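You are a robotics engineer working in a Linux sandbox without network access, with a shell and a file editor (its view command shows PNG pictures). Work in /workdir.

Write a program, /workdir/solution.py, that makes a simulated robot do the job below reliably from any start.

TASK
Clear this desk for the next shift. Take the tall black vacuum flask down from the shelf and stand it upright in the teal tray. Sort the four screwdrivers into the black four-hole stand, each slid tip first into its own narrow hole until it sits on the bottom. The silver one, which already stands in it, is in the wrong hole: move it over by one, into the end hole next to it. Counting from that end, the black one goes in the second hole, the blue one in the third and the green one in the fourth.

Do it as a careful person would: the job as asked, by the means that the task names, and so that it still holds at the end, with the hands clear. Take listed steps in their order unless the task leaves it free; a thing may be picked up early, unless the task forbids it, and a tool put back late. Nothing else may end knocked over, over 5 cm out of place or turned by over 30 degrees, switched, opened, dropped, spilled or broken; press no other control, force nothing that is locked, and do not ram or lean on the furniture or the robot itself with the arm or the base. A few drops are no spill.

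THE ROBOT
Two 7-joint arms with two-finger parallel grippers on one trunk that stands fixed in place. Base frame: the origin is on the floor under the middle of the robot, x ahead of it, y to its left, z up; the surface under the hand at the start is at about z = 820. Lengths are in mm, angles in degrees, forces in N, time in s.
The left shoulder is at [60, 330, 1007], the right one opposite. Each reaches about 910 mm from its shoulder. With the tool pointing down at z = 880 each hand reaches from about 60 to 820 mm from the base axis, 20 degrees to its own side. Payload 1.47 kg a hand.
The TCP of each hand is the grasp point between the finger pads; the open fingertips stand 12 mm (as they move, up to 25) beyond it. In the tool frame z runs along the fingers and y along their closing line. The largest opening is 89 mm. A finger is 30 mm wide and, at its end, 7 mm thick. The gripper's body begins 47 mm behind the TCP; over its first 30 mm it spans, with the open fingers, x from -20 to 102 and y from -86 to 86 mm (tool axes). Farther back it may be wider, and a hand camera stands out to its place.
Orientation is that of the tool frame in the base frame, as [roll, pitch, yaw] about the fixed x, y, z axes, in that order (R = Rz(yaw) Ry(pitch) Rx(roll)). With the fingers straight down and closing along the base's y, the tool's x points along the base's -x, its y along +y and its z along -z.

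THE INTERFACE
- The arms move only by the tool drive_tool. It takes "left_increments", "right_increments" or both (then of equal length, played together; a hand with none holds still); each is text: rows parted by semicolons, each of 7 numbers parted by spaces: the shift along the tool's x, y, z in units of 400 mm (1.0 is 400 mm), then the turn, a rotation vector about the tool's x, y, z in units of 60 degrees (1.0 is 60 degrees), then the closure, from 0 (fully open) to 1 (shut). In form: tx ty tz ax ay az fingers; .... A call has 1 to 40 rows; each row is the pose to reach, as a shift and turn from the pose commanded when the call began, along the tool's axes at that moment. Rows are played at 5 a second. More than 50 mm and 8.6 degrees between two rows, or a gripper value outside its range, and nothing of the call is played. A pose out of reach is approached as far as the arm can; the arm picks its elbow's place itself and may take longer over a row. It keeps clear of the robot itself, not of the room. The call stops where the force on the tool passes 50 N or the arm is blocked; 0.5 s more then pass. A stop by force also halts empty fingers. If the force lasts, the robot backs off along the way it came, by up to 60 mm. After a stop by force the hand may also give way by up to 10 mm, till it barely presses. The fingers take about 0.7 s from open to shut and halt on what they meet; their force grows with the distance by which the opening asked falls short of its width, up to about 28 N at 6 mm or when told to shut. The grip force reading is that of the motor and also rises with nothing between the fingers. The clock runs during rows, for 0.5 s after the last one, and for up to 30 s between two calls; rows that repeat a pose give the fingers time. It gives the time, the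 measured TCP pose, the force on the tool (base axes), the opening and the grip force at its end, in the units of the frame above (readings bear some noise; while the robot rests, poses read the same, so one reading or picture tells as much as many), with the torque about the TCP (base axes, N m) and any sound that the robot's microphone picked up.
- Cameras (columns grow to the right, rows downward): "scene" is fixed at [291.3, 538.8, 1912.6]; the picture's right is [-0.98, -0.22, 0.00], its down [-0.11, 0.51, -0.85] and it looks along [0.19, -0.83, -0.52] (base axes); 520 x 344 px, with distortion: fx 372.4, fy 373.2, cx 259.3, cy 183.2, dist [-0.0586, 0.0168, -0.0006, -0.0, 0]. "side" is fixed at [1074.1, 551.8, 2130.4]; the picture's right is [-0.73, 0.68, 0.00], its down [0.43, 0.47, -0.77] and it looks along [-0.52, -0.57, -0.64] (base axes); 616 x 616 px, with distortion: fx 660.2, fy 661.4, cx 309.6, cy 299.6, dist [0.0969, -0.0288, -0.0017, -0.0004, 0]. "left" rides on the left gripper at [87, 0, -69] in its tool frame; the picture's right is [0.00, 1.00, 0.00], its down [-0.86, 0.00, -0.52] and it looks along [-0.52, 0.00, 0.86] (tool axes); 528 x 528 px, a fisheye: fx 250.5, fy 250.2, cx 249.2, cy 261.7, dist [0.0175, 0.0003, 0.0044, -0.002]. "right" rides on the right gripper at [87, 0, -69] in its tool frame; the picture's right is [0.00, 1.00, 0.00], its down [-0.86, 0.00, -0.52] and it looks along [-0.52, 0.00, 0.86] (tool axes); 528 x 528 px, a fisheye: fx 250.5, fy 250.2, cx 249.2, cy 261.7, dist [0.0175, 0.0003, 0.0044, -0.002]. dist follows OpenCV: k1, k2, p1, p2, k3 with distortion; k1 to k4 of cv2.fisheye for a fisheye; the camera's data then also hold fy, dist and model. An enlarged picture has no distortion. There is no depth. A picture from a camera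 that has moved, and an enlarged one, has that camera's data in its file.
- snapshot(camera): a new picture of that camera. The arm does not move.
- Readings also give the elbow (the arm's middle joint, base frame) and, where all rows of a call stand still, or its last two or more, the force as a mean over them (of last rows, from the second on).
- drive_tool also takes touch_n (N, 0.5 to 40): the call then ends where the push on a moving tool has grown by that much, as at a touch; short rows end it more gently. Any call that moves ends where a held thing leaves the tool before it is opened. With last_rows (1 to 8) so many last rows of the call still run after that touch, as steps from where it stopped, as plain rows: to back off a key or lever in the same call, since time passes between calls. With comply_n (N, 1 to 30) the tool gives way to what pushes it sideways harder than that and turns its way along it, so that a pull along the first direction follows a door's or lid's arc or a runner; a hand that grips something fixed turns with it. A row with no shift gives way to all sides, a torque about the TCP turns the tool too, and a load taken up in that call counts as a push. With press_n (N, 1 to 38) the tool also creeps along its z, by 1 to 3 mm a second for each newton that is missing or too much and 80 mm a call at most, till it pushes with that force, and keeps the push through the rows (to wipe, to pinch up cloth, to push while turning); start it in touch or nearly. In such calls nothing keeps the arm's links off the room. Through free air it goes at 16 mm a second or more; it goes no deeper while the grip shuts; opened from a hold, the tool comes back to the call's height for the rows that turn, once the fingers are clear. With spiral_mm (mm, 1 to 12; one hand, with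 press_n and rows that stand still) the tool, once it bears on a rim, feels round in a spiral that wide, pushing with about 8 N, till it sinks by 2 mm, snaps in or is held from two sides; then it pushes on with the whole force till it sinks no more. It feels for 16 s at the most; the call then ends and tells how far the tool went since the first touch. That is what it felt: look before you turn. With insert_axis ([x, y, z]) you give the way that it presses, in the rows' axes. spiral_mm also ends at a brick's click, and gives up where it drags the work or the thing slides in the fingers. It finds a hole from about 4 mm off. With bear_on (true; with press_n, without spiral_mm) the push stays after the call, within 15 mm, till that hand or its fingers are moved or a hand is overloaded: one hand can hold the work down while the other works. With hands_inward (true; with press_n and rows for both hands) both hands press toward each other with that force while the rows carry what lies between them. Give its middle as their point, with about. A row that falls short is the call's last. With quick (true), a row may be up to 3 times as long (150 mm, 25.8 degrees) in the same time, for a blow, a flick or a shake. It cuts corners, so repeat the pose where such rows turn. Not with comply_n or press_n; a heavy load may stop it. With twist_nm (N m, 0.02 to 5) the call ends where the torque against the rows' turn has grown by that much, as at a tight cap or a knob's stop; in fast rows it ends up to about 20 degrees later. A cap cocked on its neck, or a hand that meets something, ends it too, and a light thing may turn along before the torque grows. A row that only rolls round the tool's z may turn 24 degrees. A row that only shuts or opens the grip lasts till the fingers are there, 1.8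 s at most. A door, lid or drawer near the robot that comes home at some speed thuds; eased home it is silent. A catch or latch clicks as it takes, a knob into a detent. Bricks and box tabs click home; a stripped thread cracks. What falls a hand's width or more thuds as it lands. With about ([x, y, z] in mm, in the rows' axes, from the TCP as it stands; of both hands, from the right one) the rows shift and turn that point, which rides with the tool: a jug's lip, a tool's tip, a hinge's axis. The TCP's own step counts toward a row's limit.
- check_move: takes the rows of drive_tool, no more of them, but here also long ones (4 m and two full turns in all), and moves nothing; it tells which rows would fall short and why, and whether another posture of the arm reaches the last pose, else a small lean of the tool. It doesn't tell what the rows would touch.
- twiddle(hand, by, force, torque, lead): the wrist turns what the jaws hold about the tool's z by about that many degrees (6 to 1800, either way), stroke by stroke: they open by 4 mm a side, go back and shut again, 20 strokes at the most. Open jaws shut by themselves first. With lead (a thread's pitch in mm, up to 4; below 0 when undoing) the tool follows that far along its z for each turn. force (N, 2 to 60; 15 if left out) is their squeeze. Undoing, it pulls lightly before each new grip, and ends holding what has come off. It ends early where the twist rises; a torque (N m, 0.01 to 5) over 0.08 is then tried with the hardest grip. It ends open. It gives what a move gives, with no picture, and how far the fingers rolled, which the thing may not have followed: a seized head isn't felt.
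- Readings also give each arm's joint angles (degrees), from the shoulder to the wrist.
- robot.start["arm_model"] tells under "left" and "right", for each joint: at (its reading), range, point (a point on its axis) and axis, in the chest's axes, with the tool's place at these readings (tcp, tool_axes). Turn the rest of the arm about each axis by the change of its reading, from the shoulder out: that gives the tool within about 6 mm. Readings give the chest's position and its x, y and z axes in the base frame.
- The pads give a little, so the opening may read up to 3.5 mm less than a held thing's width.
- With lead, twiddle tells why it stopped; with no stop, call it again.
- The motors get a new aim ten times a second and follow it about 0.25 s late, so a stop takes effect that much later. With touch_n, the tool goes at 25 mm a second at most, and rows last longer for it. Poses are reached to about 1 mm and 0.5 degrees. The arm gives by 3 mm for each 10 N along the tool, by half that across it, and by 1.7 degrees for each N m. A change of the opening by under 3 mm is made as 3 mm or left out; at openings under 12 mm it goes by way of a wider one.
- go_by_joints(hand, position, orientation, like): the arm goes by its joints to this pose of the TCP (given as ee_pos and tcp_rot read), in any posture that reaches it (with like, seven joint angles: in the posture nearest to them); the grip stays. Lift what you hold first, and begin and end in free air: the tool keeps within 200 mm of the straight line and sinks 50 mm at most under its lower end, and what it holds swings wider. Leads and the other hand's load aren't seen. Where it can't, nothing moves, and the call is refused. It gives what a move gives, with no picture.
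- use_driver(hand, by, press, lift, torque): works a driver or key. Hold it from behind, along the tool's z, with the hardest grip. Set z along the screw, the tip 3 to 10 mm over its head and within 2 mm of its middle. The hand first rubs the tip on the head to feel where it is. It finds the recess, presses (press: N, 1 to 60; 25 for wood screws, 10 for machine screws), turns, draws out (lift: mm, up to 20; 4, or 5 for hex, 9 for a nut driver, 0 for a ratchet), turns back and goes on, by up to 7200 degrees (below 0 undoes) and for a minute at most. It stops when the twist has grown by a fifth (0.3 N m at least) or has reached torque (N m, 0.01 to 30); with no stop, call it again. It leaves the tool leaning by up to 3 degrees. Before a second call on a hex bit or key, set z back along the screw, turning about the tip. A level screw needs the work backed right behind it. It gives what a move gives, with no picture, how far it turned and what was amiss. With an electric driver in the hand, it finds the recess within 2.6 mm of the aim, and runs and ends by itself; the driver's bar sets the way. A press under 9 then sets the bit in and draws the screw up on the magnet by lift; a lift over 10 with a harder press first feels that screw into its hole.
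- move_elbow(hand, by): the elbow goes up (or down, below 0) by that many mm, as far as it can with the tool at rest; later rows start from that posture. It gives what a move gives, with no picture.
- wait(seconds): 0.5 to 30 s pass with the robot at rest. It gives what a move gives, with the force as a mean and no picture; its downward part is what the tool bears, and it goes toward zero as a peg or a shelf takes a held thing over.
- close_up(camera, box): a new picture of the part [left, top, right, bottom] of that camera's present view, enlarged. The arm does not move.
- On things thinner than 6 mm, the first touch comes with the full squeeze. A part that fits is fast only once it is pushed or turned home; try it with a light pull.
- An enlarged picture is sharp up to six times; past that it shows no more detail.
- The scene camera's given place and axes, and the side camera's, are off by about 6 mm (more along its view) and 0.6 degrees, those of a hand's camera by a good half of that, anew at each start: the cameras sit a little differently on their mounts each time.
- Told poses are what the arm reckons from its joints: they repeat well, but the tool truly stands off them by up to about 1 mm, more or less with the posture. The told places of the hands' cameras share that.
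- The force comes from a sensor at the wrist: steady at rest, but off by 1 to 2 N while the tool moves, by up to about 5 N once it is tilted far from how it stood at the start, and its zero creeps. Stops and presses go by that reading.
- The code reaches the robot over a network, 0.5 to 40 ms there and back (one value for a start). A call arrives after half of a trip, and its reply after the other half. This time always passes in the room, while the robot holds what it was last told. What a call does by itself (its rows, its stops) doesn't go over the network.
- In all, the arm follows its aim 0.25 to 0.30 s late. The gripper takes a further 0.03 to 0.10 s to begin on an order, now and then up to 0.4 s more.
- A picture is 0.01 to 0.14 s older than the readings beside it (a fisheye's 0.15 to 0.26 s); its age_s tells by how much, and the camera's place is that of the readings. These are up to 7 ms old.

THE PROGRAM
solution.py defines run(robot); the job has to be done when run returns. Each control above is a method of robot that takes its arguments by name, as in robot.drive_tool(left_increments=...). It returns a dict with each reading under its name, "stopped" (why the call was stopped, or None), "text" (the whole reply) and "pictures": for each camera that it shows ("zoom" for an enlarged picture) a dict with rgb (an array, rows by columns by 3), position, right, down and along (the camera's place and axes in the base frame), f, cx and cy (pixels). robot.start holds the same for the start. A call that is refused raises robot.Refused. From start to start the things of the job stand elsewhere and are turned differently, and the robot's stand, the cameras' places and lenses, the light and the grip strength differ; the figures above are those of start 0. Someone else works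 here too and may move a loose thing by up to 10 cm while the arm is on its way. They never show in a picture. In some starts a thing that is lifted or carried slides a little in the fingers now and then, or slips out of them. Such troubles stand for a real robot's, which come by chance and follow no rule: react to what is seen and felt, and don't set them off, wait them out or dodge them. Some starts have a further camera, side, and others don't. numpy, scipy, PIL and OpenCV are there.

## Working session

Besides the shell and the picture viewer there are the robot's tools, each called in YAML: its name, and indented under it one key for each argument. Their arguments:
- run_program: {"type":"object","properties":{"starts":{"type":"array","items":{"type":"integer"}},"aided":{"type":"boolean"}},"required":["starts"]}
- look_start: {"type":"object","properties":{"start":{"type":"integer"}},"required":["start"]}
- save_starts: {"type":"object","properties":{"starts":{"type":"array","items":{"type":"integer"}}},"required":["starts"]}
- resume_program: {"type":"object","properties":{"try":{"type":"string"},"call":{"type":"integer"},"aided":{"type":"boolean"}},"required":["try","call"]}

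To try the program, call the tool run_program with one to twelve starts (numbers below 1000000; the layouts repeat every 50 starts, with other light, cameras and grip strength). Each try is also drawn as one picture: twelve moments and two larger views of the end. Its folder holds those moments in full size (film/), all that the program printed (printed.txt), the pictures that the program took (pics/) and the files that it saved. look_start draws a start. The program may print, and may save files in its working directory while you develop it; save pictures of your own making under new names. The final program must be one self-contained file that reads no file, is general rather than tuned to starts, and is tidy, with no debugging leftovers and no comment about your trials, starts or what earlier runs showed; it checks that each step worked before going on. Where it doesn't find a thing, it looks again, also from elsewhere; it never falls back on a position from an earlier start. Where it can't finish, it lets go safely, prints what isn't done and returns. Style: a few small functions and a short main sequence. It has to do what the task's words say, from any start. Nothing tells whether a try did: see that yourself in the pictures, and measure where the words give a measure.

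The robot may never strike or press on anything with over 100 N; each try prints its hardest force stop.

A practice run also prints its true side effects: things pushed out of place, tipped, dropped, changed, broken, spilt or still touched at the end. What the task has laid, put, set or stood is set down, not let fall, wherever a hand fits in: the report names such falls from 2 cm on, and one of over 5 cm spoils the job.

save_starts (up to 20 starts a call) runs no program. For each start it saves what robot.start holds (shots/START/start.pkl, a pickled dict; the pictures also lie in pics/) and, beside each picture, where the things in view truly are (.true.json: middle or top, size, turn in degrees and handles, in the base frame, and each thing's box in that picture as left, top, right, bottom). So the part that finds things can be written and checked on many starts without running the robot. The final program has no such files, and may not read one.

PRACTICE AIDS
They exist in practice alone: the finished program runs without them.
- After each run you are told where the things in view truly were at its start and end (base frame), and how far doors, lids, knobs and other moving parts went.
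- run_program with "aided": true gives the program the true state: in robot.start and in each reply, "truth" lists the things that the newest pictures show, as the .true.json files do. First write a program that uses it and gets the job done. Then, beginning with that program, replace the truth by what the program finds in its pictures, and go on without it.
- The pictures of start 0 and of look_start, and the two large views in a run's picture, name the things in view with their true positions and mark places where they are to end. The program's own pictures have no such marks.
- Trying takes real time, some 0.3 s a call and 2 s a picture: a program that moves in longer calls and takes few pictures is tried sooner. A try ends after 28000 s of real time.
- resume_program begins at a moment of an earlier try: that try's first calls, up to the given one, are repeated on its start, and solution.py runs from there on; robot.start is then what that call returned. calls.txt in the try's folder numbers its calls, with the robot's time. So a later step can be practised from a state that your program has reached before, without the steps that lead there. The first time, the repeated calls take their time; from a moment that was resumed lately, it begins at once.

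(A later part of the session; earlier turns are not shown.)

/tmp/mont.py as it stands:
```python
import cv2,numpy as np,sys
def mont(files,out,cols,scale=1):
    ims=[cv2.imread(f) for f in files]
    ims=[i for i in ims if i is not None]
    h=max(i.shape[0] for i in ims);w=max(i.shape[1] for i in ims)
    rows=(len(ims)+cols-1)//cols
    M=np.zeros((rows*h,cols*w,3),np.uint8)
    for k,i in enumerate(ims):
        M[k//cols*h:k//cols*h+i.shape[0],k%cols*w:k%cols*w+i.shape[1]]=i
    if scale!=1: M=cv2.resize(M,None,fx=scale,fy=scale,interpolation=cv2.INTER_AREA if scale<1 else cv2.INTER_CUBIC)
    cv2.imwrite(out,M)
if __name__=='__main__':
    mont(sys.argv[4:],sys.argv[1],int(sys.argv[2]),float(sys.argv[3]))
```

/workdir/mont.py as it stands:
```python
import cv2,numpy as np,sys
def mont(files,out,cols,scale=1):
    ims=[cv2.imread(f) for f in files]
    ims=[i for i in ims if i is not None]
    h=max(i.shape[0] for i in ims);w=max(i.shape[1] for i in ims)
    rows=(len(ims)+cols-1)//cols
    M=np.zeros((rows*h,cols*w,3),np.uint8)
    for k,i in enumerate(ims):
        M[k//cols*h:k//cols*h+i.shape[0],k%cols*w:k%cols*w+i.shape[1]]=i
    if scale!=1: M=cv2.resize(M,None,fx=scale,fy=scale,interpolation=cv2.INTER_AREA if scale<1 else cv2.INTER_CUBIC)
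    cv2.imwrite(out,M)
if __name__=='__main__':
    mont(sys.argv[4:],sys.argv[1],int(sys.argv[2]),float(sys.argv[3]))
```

View /workdir/v/a.png

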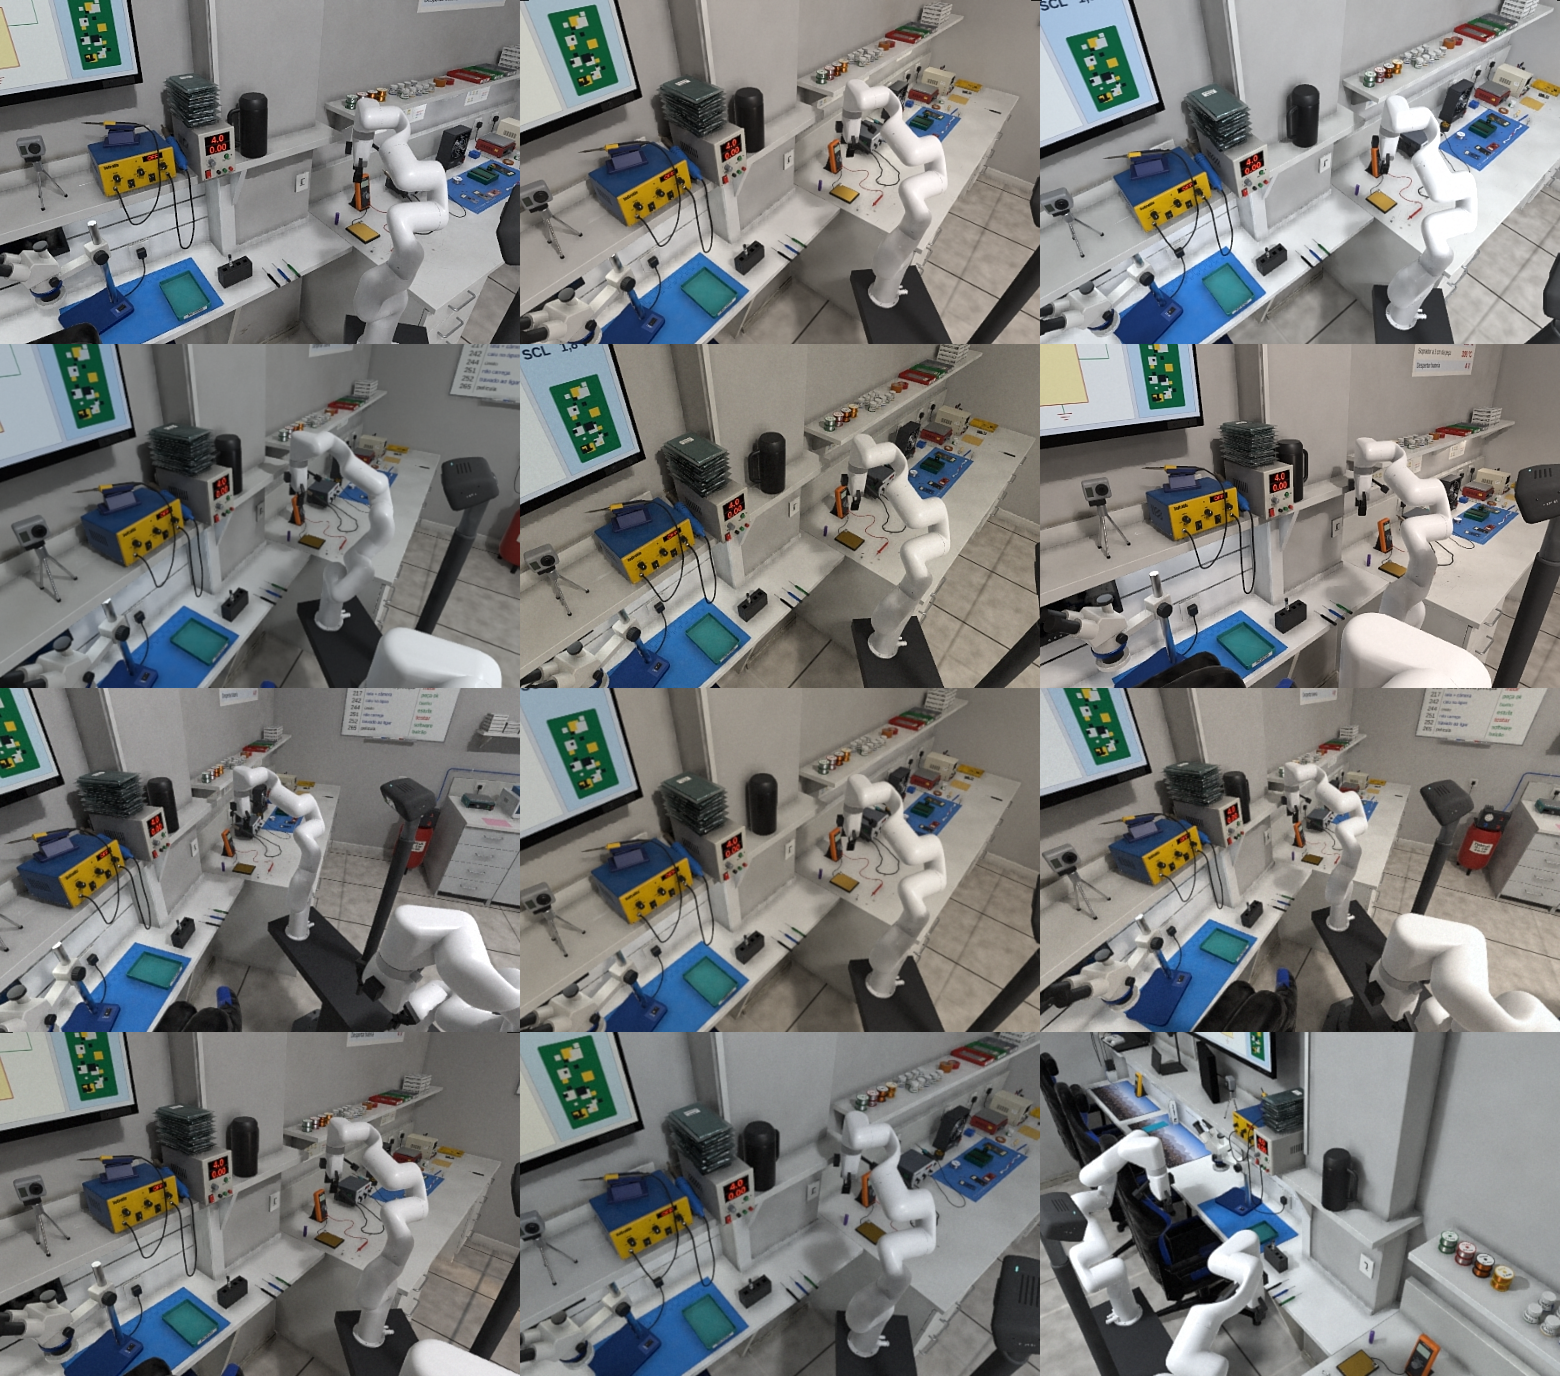

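View /workdir/v/b.png

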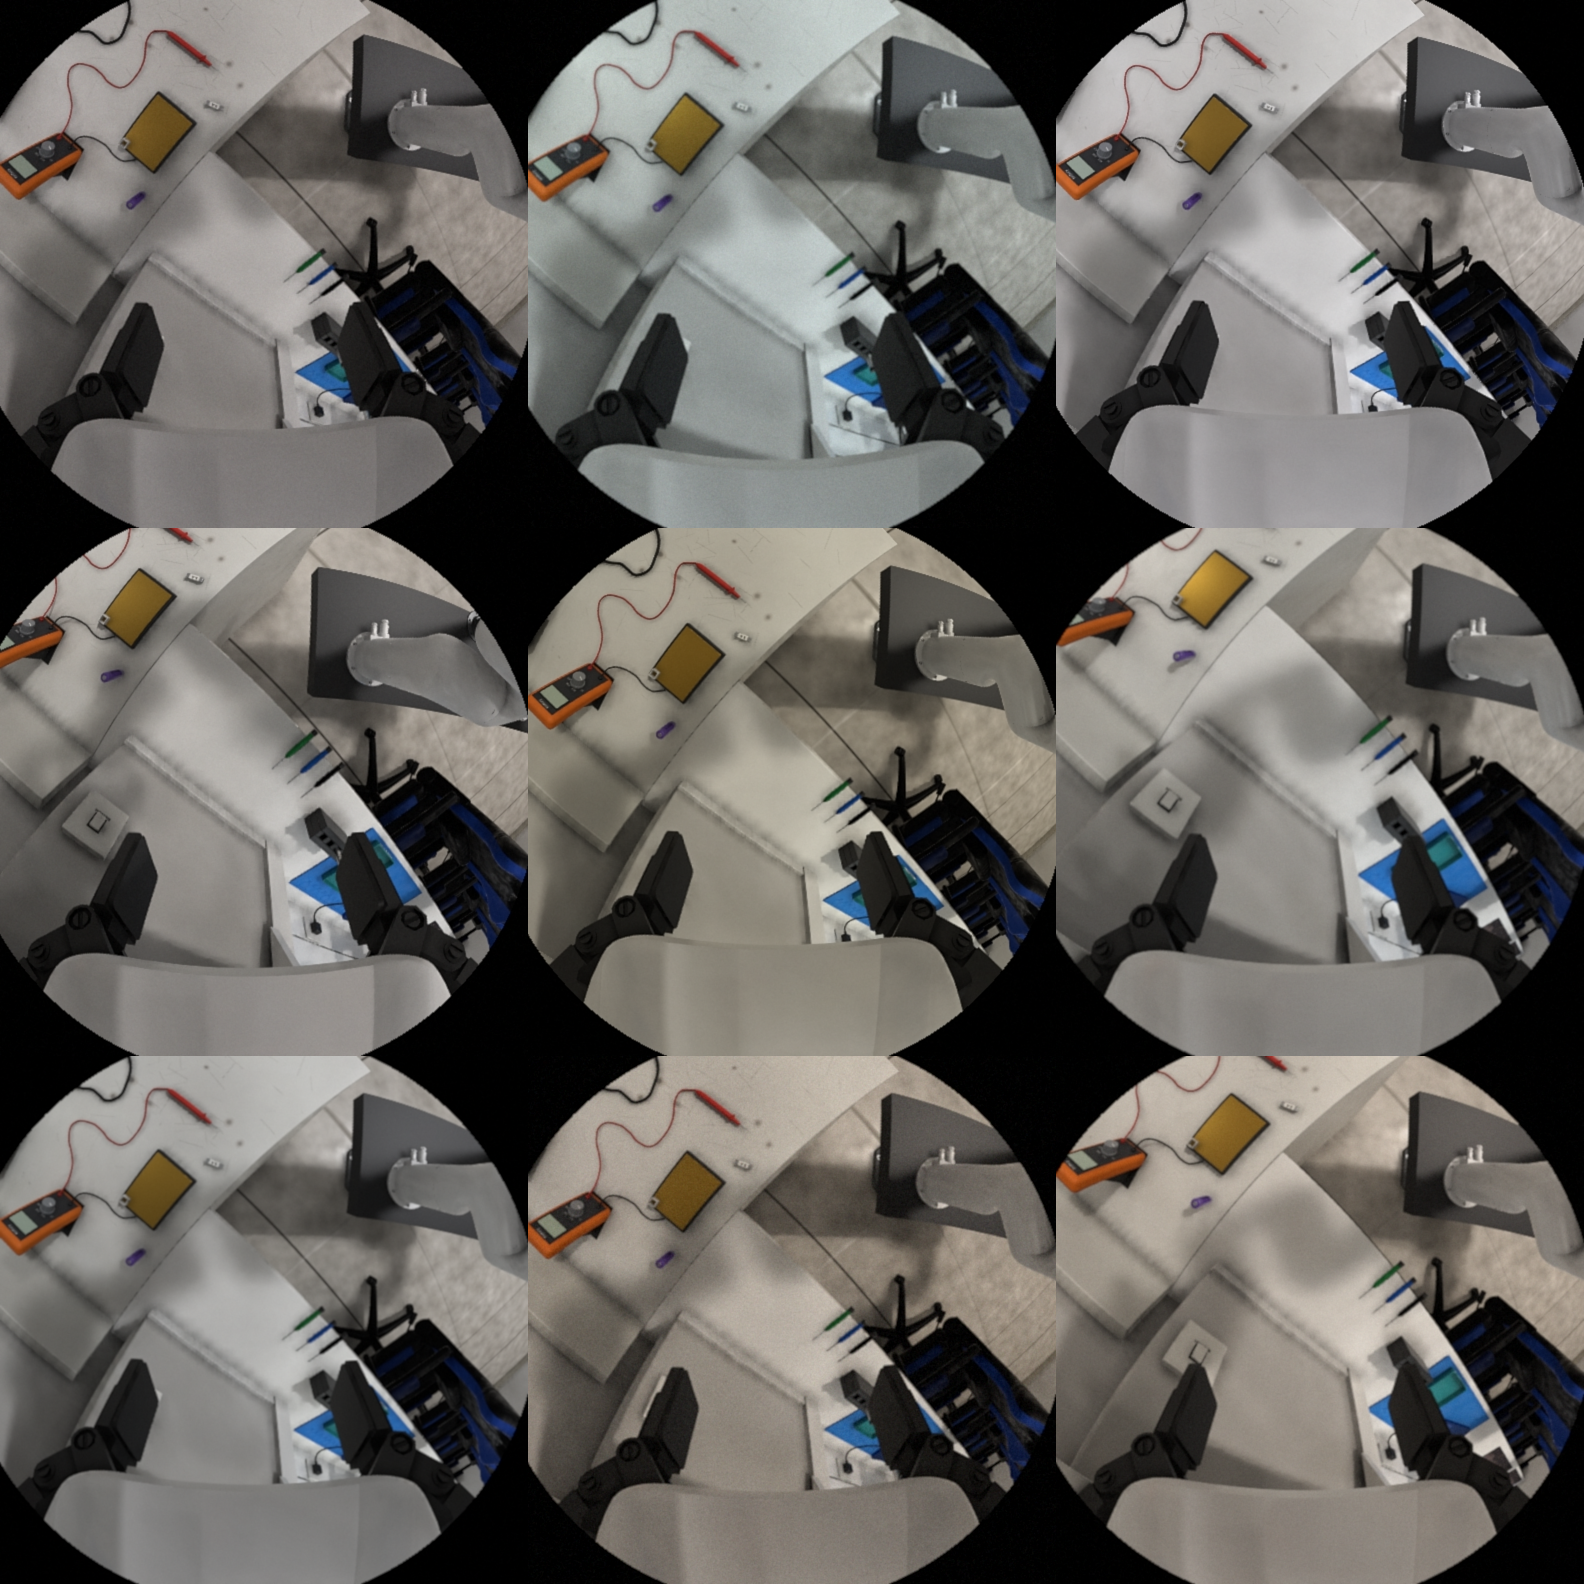

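```bash
cd /workdir; cat > tab.py <<'E'
import pickle,json,glob,sys
import numpy as np
def truth(s):
    T={}
    for f in glob.glob(f'shots/{s}/pics/*.true.json'):
        for t in json.load(open(f))['things']:
            k=(t['name'],tuple(t.get('centre',t.get('top',[]))))
            T[k]=t
    return list(T.values())
if __name__=='__main__':
  for s in range(30):
    st=pickle.load(open(f'shots/{s}/start.pkl','rb'))
    T=truth(s)
    h=[t for t in T if t['name']=='desk stand hole one']
    if not h: print(s,'no hole',[t['name'] for t in T]);continue
    h=h[0]
    a=np.radians(h['yaw']+90)
    R=np.array([[np.cos(a),-np.sin(a)],[np.sin(a),np.cos(a)]])
    o=np.array(h['top'][:2])
    L=lambda p:tuple(int(x) for x in np.round(R.T@(np.array(p[:2])-o)))
    f=[t for t in T if t['name']=='vacuum flask'][0]
    tr=[t for t in T if t['name']=='job tray'][0]
    print(s,'side' in st['pictures'],'h1',o,h['yaw']+90,'Rsh',L([60,-330]),'Lsh',L([60,330]),'Rtcp',L(st['right_ee_pos']),'fl',L(f['centre']),(f['yaw']-h['yaw']-90+180)%360-180,'tray',L(tr['centre']),[L(t['centre']) for t in T if t['name']=='screwdriver'],'cam',L(st['pictures']['scene']['position']))
  for t in truth(11): print(t)
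E
python3 tab.py
```

```text
0 True h1 [ 640. -449.] -45.0 Rsh (-494, -326) Lsh (-961, 141) Rtcp (-136, -506) fl (83, -161) 76.0 tray (20, 165) [(3, -28), (-71, -165), (-72, -215), (-71, -265)] cam (-945, 452)
1 True h1 [ 640. -449.] -45.0 Rsh (-494, -326) Lsh (-961, 141) Rtcp (-137, -505) fl (94, -194) -59.0 tray (20, 165) [(3, -28), (-71, -165), (-72, -215), (-71, -265)] cam (-678, 572)
2 True h1 [ 640. -449.] -45.0 Rsh (-494, -326) Lsh (-961, 141) Rtcp (-136, -505) fl (86, -274) 98.0 tray (20, 165) [(3, -28), (-71, -165), (-72, -215), (-71, -265)] cam (-688, 403)
3 True h1 [ 499. -378.] -45.0 Rsh (-344, -276) Lsh (-811, 190) Rtcp (-82, -409) fl (98, -159) 89.0 tray (20, 164) [(2, -29), (-72, -165), (-71, -216), (-72, -266)] cam (-589, 700)
4 True h1 [ 640. -449.] -45.0 Rsh (-494, -326) Lsh (-961, 141) Rtcp (-136, -505) fl (95, -249) 70.0 tray (20, 165) [(3, -28), (-71, -165), (-72, -215), (-71, -265)] cam (-651, 501)
5 True h1 [ 499. -449.] -45.0 Rsh (-395, -226) Lsh (-861, 240) Rtcp (-37, -406) fl (87, -152) -90.0 tray (19, 165) [(2, -29), (-72, -165), (-72, -215), (-72, -266)] cam (-827, 694)
6 True h1 [ 640. -449.] -45.0 Rsh (-494, -326) Lsh (-961, 141) Rtcp (-136, -505) fl (100, -206) -47.0 tray (20, 165) [(3, -28), (-71, -165), (-72, -215), (-71, -265)] cam (-625, 749)
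7 True h1 [ 640. -449.] -45.0 Rsh (-494, -326) Lsh (-961, 141) Rtcp (-136, -506) fl (103, -279) -81.0 tray (20, 165) [(3, -28), (-71, -165), (-72, -215), (-71, -265)] cam (-650, 533)
8 True h1 [ 534. -414.] -45.0 Rsh (-395, -276) Lsh (-861, 191) Rtcp (-36, -455) fl (89, -190) -90.0 tray (20, 165) [(2, -28), (-72, -165), (-72, -215), (-72, -264)] cam (-621, 724)
9 True h1 [ 640. -449.] -45.0 Rsh (-494, -326) Lsh (-961, 141) Rtcp (-136, -505) fl (92, -242) -81.0 tray (20, 165) [(3, -28), (-71, -165), (-72, -215), (-71, -265)] cam (-779, 656)
10 True h1 [ 534. -414.] -45.0 Rsh (-395, -276) Lsh (-861, 191) Rtcp (-37, -456) fl (86, -175) -79.0 tray (20, 165) [(2, -28), (-72, -165), (-72, -215), (-72, -264)] cam (-670, 403)
11 True h1 [720. 185.] 0.0 Rsh (-660, -515) Lsh (-660, 145) Rtcp (-393, -515) fl (78, -367) -80.0 tray (20, 165) [(2, -28), (-72, -165), (-72, -215), (-72, -265)] cam (-828, -1338)
12 True h1 [ 534. -414.] -45.0 Rsh (-395, -276) Lsh (-861, 191) Rtcp (-37, -455) fl (86, -257) -74.0 tray (20, 165) [(2, -28), (-72, -165), (-72, -215), (-72, -264)] cam (-541, 563)
13 True h1 [720. 185.] 0.0 Rsh (-660, -515) Lsh (-660, 145) Rtcp (-393, -515) fl (91, -341) 108.0 tray (20, 165) [(2, -28), (-72, -165), (-72, -215), (-72, -265)] cam (-490, 613)
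14 True h1 [ 640. -449.] -45.0 Rsh (-494, -326) Lsh (-961, 141) Rtcp (-137, -506) fl (103, -189) 50.0 tray (20, 165) [(3, -28), (-71, -165), (-72, -215), (-71, -265)] cam (-773, 702)
15 True h1 [ 640. -449.] -45.0 Rsh (-494, -326) Lsh (-961, 141) Rtcp (-136, -505) fl (103, -262) -82.0 tray (20, 165) [(3, -28), (-71, -165), (-72, -215), (-71, -265)] cam (-864, 614)
16 True h1 [ 640. -449.] -45.0 Rsh (-494, -326) Lsh (-961, 141) Rtcp (-137, -506) fl (98, -237) 70.0 tray (20, 165) [(3, -28), (-71, -165), (-72, -215), (-71, -265)] cam (-655, 540)
17 True h1 [ 640. -449.] -45.0 Rsh (-494, -326) Lsh (-961, 141) Rtcp (-136, -505) fl (92, -247) 110.0 tray (20, 165) [(3, -28), (-71, -165), (-72, -215), (-71, -265)] cam (-964, 670)
18 True h1 [ 640. -449.] -45.0 Rsh (-494, -326) Lsh (-961, 141) Rtcp (-136, -505) fl (103, -330) -79.0 tray (20, 165) [(3, -28), (-71, -165), (-72, -215), (-71, -265)] cam (-800, 595)
19 True h1 [ 640. -449.] -45.0 Rsh (-494, -326) Lsh (-961, 141) Rtcp (-136, -505) fl (101, -234) -51.0 tray (20, 165) [(3, -28), (-71, -165), (-72, -215), (-71, -265)] cam (-804, 415)
20 True h1 [ 640. -449.] -45.0 Rsh (-494, -326) Lsh (-961, 141) Rtcp (-136, -506) fl (91, -334) -78.0 tray (20, 165) [(3, -28), (-71, -165), (-72, -215), (-71, -265)] cam (-746, 564)
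21 True h1 [ 640. -449.] -45.0 Rsh (-494, -326) Lsh (-961, 141) Rtcp (-136, -506) fl (95, -190) 50.0 tray (20, 165) [(3, -28), (-71, -165), (-72, -215), (-71, -265)] cam (-931, 665)
22 True h1 [ 640. -449.] -45.0 Rsh (-494, -326) Lsh (-961, 141) Rtcp (-136, -505) fl (89, -242) -72.0 tray (20, 165) [(3, -28), (-71, -165), (-72, -215), (-71, -265)] cam (-747, 578)
23 True h1 [720. 185.] 0.0 Rsh (-660, -515) Lsh (-660, 145) Rtcp (-393, -515) fl (71, -302) 91.0 tray (20, 165) [(2, -28), (-72, -165), (-72, -215), (-72, -265)] cam (25, 648)
24 True h1 [ 534. -414.] -45.0 Rsh (-395, -276) Lsh (-861, 191) Rtcp (-36, -456) fl (91, -257) -79.0 tray (20, 165) [(2, -28), (-72, -165), (-72, -215), (-72, -264)] cam (-747, 507)
25 True h1 [ 640. -449.] -45.0 Rsh (-494, -326) Lsh (-961, 141) Rtcp (-136, -505) fl (93, -311) -106.0 tray (20, 165) [(3, -28), (-71, -165), (-72, -215), (-71, -265)] cam (-672, 467)
26 True h1 [ 640. -449.] -45.0 Rsh (-494, -326) Lsh (-961, 141) Rtcp (-136, -505) fl (91, -200) -62.0 tray (20, 165) [(3, -28), (-71, -165), (-72, -215), (-71, -265)] cam (-603, 630)
27 True h1 [ 640. -449.] -45.0 Rsh (-494, -326) Lsh (-961, 141) Rtcp (-136, -506) fl (95, -248) -101.0 tray (20, 165) [(3, -28), (-71, -165), (-72, -215), (-71, -265)] cam (-621, -974)
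28 True h1 [720. 185.] 0.0 Rsh (-660, -515) Lsh (-660, 145) Rtcp (-393, -515) fl (96, -394) 69.0 tray (20, 165) [(2, -28), (-72, -165), (-72, -215), (-72, -265)] cam (-392, -666)
29 True h1 [ 640. -449.] -45.0 Rsh (-494, -326) Lsh (-961, 141) Rtcp (-136, -505) fl (81, -248) -92.0 tray (20, 165) [(3, -28), (-71, -165), (-72, -215), (-71, -265)] cam (-825, 349)
{'name': 'vacuum flask', 'centre': [798.0, -182.0, 1416.0], 'size': [146.0, 100.0, 212.0], 'yaw': -80.0, 'tilt': 0, 'foot_top_z': [1310.0, 1522.0]}
{'name': 'job tray', 'centre': [740.0, 350.0, 836.0], 'size': [130.0, 200.0, 25.0], 'yaw': -90.0, 'tilt': 0, 'foot_top_z': [824.0, 849.0], 'box': [229, 302, 283, 358]}
{'name': 'screwdriver', 'centre': [722.0, 157.0, 890.0], 'size': [13.0, 12.0, 124.0], 'yaw': -90.0, 'tilt': 3, 'foot_top_z': [828.0, 952.0], 'box': [171, 340, 184, 364]}
{'name': 'desk stand hole one', 'top': [720.0, 185.0, 828.0], 'size': [17.0, 17.0], 'yaw': -90.0}
{'name': 'screwdriver', 'centre': [648.0, 20.0, 826.0], 'size': [13.0, 12.0, 124.0], 'yaw': -90.0, 'tilt': 90, 'foot_top_z': [820.0, 832.0], 'box': [123, 281, 135, 308]}
{'name': 'desk stand hole two', 'top': [720.0, 155.0, 828.0], 'size': [17.0, 17.0], 'yaw': -90.0}
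{'name': 'screwdriver', 'centre': [648.0, -30.0, 826.0], 'size': [13.0, 12.0, 124.0], 'yaw': -90.0, 'tilt': 90, 'foot_top_z': [820.0, 832.0], 'box': [106, 281, 122, 318]}
{'name': 'desk stand hole three', 'top': [720.0, 125.0, 828.0], 'size': [17.0, 17.0], 'yaw': -90.0}
{'name': 'screwdriver', 'centre': [648.0, -80.0, 826.0], 'size': [13.0, 12.0, 124.0], 'yaw': -90.0, 'tilt': 90, 'foot_top_z': [817.0, 835.0], 'box': [91, 280, 107, 315]}
{'name': 'desk stand hole four', 'top': [720.0, 95.0, 828.0], 'size': [17.0, 17.0], 'yaw': -90.0}
{'name': 'shelf power supply power switch', 'centre': [706.0, 226.0, 1335.0], 'handles': [[702.0, 226.0, 1335.0]], 'moves': 'turns', 'axis': [0.0, 1.0, 0.0], 'pivot': [708.0, 226.0, 1334.0], 'now': 12.0, 'shut_open': [-12.0, 12.0]}
{'name': 'hot air wand cord', 'centre': [740.0, 310.0, 1198.0], 'corners': [[763.0, 337.0, 1340.0], [729.0, 342.0, 1151.0], [747.0, 276.0, 1302.0], [758.0, 279.0, 1343.0]], 'top_z': 1343.0, 'box': [218, 403, 256, 440]}
{'name': 'shelf power supply voltage dial', 'centre': [700.0, 213.0, 1374.0], 'handles': [[698.0, 213.0, 1374.0]], 'moves': 'turns', 'axis': [1.0, 0.0, 0.0], 'pivot': [710.0, 213.0, 1374.0], 'now': 120.0, 'shut_open': [0.0, 240.0]}
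{'name': 'shelf power supply output button', 'centre': [707.0, 158.0, 1378.0], 'handles': [[704.0, 158.0, 1378.0]], 'moves': 'slides', 'axis': [1.0, 0.0, 0.0], 'now': -0.0, 'shut_open': [0.0, 3.0]}
```

```bash
cd /workdir; cat > solution.py <<'E'
import numpy as np
def run(robot):
    print([m for m in dir(robot) if not m.startswith('_')])
    for cam in ('scene','side'):
        if cam not in robot.start['pictures']: continue
        tr=robot.start['truth']
    print(robot.start['truth'])
    r=robot.close_up(camera='scene',box=[205,80,295,170])
    print(r['text']); print({k:v for k,v in r['pictures']['zoom'].items() if k!='rgb'}, r['pictures']['zoom']['rgb'].shape)
    r=robot.close_up(camera='scene',box=[210,230,310,300])
    r=robot.close_up(camera='side',box=[130,340,250,460])
    r=robot.close_up(camera='side',box=[40,110,180,250])
    r=robot.close_up(camera='right',box=[270,230,360,320])
    print(r['text']); print({k:v for k,v in r['pictures']['zoom'].items() if k!='rgb'}, r['pictures']['zoom']['rgb'].shape)
    r=robot.check_move(right_increments='0 0 0.1 0 0 0 0; 0 0 2 0 0 0 0')
    print(r)
    r=robot.drive_tool(right_increments='0 0 0.1 0 0 0 0')
    print({k:v for k,v in r.items() if k!='pictures'}, list(r['pictures']))
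E
```

```text
(no output)
```

run_program:
  starts: [0]
  aided: true

```text
start 0: the program ran to its end; ended at 1 s after 7 calls; force stops 0; side effects: none; picture: runs/003_start0/film.png
truly, at the start (base frame, mm): vacuum flask middle [585.0, -622.0, 1416.0], turned 31.0 degrees; job tray middle [771.0, -346.0, 836.0], turned -135.0 degrees; screwdriver middle [622.0, -471.0, 890.0], turned -135.0 degrees; desk stand hole one top [640.0, -449.0, 828.0], turned -135.0 degrees; screwdriver middle [473.0, -515.0, 826.0], turned -135.0 degrees; desk stand hole two top [619.0, -470.0, 828.0], turned -135.0 degrees; screwdriver middle [437.0, -550.0, 826.0], turned -135.0 degrees; desk stand hole three top [598.0, -491.0, 828.0], turned -135.0 degrees; screwdriver middle [402.0, -586.0, 826.0], turned -135.0 degrees; desk stand hole four top [576.0, -513.0, 828.0], turned -135.0 degrees; light bar wall switch middle [398.0, -879.0, 1067.0], turned to 12.0 degrees (shut -12.0, open 12.0); solder reel middle [226.0, -1117.0, 1353.0], turned -135.0 degrees; ceramic fuse middle [64.0, -771.0, 824.0], turned -115.0 degrees; solder reel middle [226.0, -1117.0, 1379.0], turned -95.0 degrees; lithium cell middle [230.0, -930.0, 852.0], turned -135.0 degrees; contact plate middle [106.0, -884.0, 832.0], turned -135.0 degrees
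truly, at the end (base frame, mm): vacuum flask middle [585.0, -622.0, 1416.0], turned 31.0 degrees; job tray middle [771.0, -346.0, 836.0], turned -135.0 degrees; screwdriver middle [622.0, -471.0, 890.0], turned -135.0 degrees; desk stand hole one top [640.0, -449.0, 828.0], turned -135.0 degrees; screwdriver middle [473.0, -515.0, 826.0], turned -135.0 degrees; desk stand hole two top [619.0, -470.0, 828.0], turned -135.0 degrees; screwdriver middle [437.0, -550.0, 826.0], turned -135.0 degrees; desk stand hole three top [598.0, -491.0, 828.0], turned -135.0 degrees; screwdriver middle [402.0, -586.0, 826.0], turned -135.0 degrees; desk stand hole four top [576.0, -513.0, 828.0], turned -135.0 degrees; light bar wall switch middle [398.0, -879.0, 1067.0], turned to 12.0 degrees (shut -12.0, open 12.0); ceramic fuse middle [64.0, -771.0, 824.0], turned -115.0 degrees; lithium cell middle [230.0, -930.0, 852.0], turned -135.0 degrees; contact plate middle [106.0, -884.0, 832.0], turned -135.0 degrees; solder reel middle [226.0, -1117.0, 1353.0], turned -135.0 degrees; test probe middle [-44.0, -808.0, 826.0], turned 45.0 degrees
truly, parts that move: light bar wall switch turns from -12 (shut) to 12 (open) degrees: 12 at the start, 12 to 12 on the way, 12 at the end
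, -17.1, 91.1, -3.3, 99.4, 111.2], 'right_elbow': [44.1, -335.0, 1303.9], "right joints allow a turn about the tool's z of": [60.0, -340.0], 'chest position': [-0.0, -0.1, 1007.2], 'chest axes': [[1.0, 0.0, 0.0001], [0.0, 1.0, -0.0002], [-0.0001, 0.0002, 1.0]], 'truth': [{'name': 'vacuum flask', 'centre': [585.0, -622.0, 1416.0], 'size': [146.0, 100.0, 212.0], 'yaw': 31.0, 'tilt': 0, 'foot_top_z': [1310.0, 1522.0]}, {'name': 'job tray', 'centre': [771.0, -346.0, 836.0], 'size': [130.0, 200.0, 25.0], 'yaw': -135.0, 'tilt': 0, 'foot_top_z': [824.0, 849.0]}, {'name': 'screwdriver', 'centre': [622.0, -471.0, 890.0], 'size': [13.0, 12.0, 124.0], 'yaw': -135.0, 'tilt': 3, 'foot_top_z': [828.0, 952.0]}, {'name': 'desk stand hole one', 'top': [640.0, -449.0, 828.0], 'size': [17.0, 17.0], 'yaw': -135.0}, {'name': 'screwdriver', 'centre': [473.0, -515.0, 826.0], 'size': [13.0, 12.0, 124.0], 'yaw': -135.0, 'tilt': 90, 'foot_top_z': [820.0, 832.0]}, {'name': 'desk stand hole two', 'top': [619.0, -470.0, 828.0], 'size': [17.0, 17.0], 'yaw': -135.0}, {'name': 'screwdriver', 'centre': [437.0, -550.0, 826.0], 'size': [13.0, 12.0, 124.0], 'yaw': -135.0, 'tilt': 90, 'foot_top_z': [820.0, 832.0]}, {'name': 'desk stand hole three', 'top': [598.0, -491.0, 828.0], 'size': [17.0, 17.0], 'yaw': -135.0}, {'name': 'screwdriver', 'centre': [402.0, -586.0, 826.0], 'size': [13.0, 12.0, 124.0], 'yaw': -135.0, 'tilt': 90, 'foot_top_z': [817.0, 835.0]}, {'name': 'desk stand hole four', 'top': [576.0, -513.0, 828.0], 'size': [17.0, 17.0], 'yaw': -135.0}, {'name': 'light bar wall switch', 'centre': [398.0, -879.0, 1067.0], 'handles': [[396.0, -877.0, 1067.0]], 'moves': 'turns', 'axis': [0.71, 0.71, 0.0], 'pivot': [400.0, -881.0, 1066.0], 'now': 12.0, 'shut_open': [-12.0, 12.0]}, {'name': 'ceramic fuse',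 'centre': [64.0, -771.0, 824.0], 'size': [30.0, 9.0, 9.0], 'yaw': -115.0, 'tilt': 0, 'foot_top_z': [820.0, 829.0]}, {'name': 'lithium cell', 'centre': [230.0, -930.0, 852.0], 'size': [18.0, 18.0, 65.0], 'yaw': -135.0, 'tilt': 0, 'foot_top_z': [820.0, 885.0]}, {'name': 'contact plate', 'centre': [106.0, -884.0, 832.0], 'size': [100.0, 130.0, 24.0], 'yaw': -135.0, 'tilt': 0, 'foot_top_z': [820.0, 844.0]}, {'name': 'solder reel', 'centre': [226.0, -1117.0, 1353.0], 'size': [54.0, 53.0, 26.0], 'yaw': -135.0, 'tilt': 0, 'foot_top_z': [1340.0, 1366.0]}, {'name': 'test probe', 'centre': [-44.0, -808.0, 826.0], 'size': [125.0, 11.0, 13.0], 'yaw': 45.0, 'tilt': 2, 'foot_top_z': [820.0, 833.0]}]} []
```

```bash
cd /workdir; ls -R runs/003_start0; cat runs/003_start0/calls.txt; cut -c1-900 runs/003_start0/printed.txt; cd runs/003_start0/pics; python3 ../../../mont.py ../../../v/a.png 3 1 *zoom*.png
```

```text
runs/003_start0:
calls.txt
film
film.png
pics
printed.txt
solution.py

runs/003_start0/film:
00_0s.png
01_0s.png
02_0s.png
03_0s.png
04_0s.png
05_0s.png
06_1s.png
07_1s.png
08_1s.png
09_1s.png
10_1s.png
11_1s.png

runs/003_start0/pics:
000_left.json
000_left.png
000_right.json
000_right.png
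000_scene.json
000_scene.png
000_side.json
000_side.png
001_zoom.json
001_zoom.png
002_zoom.json
002_zoom.png
003_zoom.json
003_zoom.png
004_zoom.json
004_zoom.png
005_zoom.json
005_zoom.png
1 0.1 s close_up
2 0.1 s close_up
3 0.1 s close_up
4 0.1 s close_up
5 0.1 s close_up
6 0.1 s check_move
7 0.9 s drive_tool
['Refused', 'start']
[{'name': 'vacuum flask', 'centre': [585.0, -622.0, 1416.0], 'size': [146.0, 100.0, 212.0], 'yaw': 31.0, 'tilt': 0, 'foot_top_z': [1310.0, 1522.0]}, {'name': 'job tray', 'centre': [771.0, -346.0, 836.0], 'size': [130.0, 200.0, 25.0], 'yaw': -135.0, 'tilt': 0, 'foot_top_z': [824.0, 849.0]}, {'name': 'screwdriver', 'centre': [622.0, -471.0, 890.0], 'size': [13.0, 12.0, 124.0], 'yaw': -135.0, 'tilt': 3, 'foot_top_z': [828.0, 952.0]}, {'name': 'desk stand hole one', 'top': [640.0, -449.0, 828.0], 'size': [17.0, 17.0], 'yaw': -135.0}, {'name': 'screwdriver', 'centre': [473.0, -515.0, 826.0], 'size': [13.0, 12.0, 124.0], 'yaw': -135.0, 'tilt': 90, 'foot_top_z': [820.0, 832.0]}, {'name': 'desk stand hole two', 'top': [619.0, -470.0, 828.0], 'size': [17.0, 17.0], 'yaw': -135.0}, {'name': 'screwdriver', 'centre': [437.0, -550.0, 826.0], 'size': [13.0, 12.0, 124.0], 'yaw': -135.0, 'tilt': 90, 'foo
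3.84 times; it has an f, cx and cy of its own
{'position': array([ 291.3,  538.8, 1912.6]), 'right': array([-0.9758, -0.2189,  0.    ]), 'down': array([-0.1142,  0.5092, -0.853 ]), 'along': array([ 0.1867, -0.8324, -0.5218]), 'f': 1429.0, 'cx': 295.9, 'cy': 397.1, 'age_s': 0.036} (347, 520, 3)
5.31 times; it has an f, cx and cy of its own
{'position': array([  98.9, -709.9, 1299.1]), 'right': array([-1.7e-03,  1.0e+00,  1.0e-04]), 'down': array([0.8565, 0.0014, 0.516 ]), 'along': array([ 0.516 ,  0.001 , -0.8565]), 'f': 1329.8, 'cx': -111.1, 'cy': 185.8, 'age_s': 0.19} (528, 528, 3)
{'stopped': None, 'text': 'every row is in reach', 'every row is in reach': '', 'truth': [{'name': 'vacuum flask', 'centre': [585.0, -622.0, 1416.0], 'size': [146.0, 100.0, 212.0], 'yaw': 31.0, 'tilt': 0, 'foot_top_z': [1310.0, 1522.0]}, {'name': 'job tray', 'centre': [771.0, -346.0, 836.0], 'size': [130.0, 200.0, 25.0], 'yaw': -135.0, 'tilt': 0, 'foot_top_z': [824.0, 849.0]}, {'name': 'screwdriver', 'centre': [622.0, -471.0, 890.0], 'size': [13.0, 12.0, 124.0], 'yaw': -135.0, 'tilt': 3, 'foot_top_z': [828.0, 952.0]}, {'name': 'desk stand hole one', 'top': [640.0, -449.0, 828.0], 'size': [17.0, 17.0], 'yaw': -135.0}, {'name': 'screwdriver', 'centre': [473.0, -515.0, 826.0], 'size': [13.0, 12.0, 124.0], 'yaw': -135.0, 'tilt': 90, 'foot_top_z': [820.0, 832.0]}, {'name': 'desk stand hole two', 'top': [619.0, -470.0, 828.0], 'size': [17.0, 17.0], 'yaw': -135.0}, {'name': 'screwdriver', 'cent
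{'stopped': None, 'text': "time_s: 0.9\nleft_ee_pos: [326.9, 330.1, 1229.6]\nleft_tcp_rot: [-180.0, 0.0, 180.0]\nleft_contact_force: [-0.1, 0.1, -0.1]\nleft_wrist_torque: [0.01, -0.01, 0.01]\nleft_grip_width: 88.8\nleft_grasp_force: 0.0\nleft_joint angles: [89.6, -52.3, -32.6, 96.7, -32.0, 126.3, -132.1]\nleft_elbow: [87.0, 535.0, 1221.1]\nright_ee_pos: [185.7, -710.0, 1189.6]\nright_tcp_rot: [-180.0, 0.0, -179.9]\nright_contact_force: [-0.3, 0.2, 0.4]\nright_wrist_torque: [-0.03, -0.05, -0.01]\nright_grip_width: 88.8\nright_grasp_force: 0.1\nright_joint angles: [-51.3, -10.9, -17.1, 91.1, -3.3, 99.4, 111.2]\nright_elbow: [44.1, -335.0, 1303.9]\nright joints allow a turn about the tool's z of: [60.0, -340.0]\nchest position: [-0.0, -0.1, 1007.2]\nchest axes: [[1.0, 0.0, 0.0001], [0.0, 1.0, -0.0002], [-0.0001, 0.0002, 1.0]]", 'time_s': 0.9, 'left_ee_pos': [326.9, 330.1, 1229.6], 'left_tcp
```

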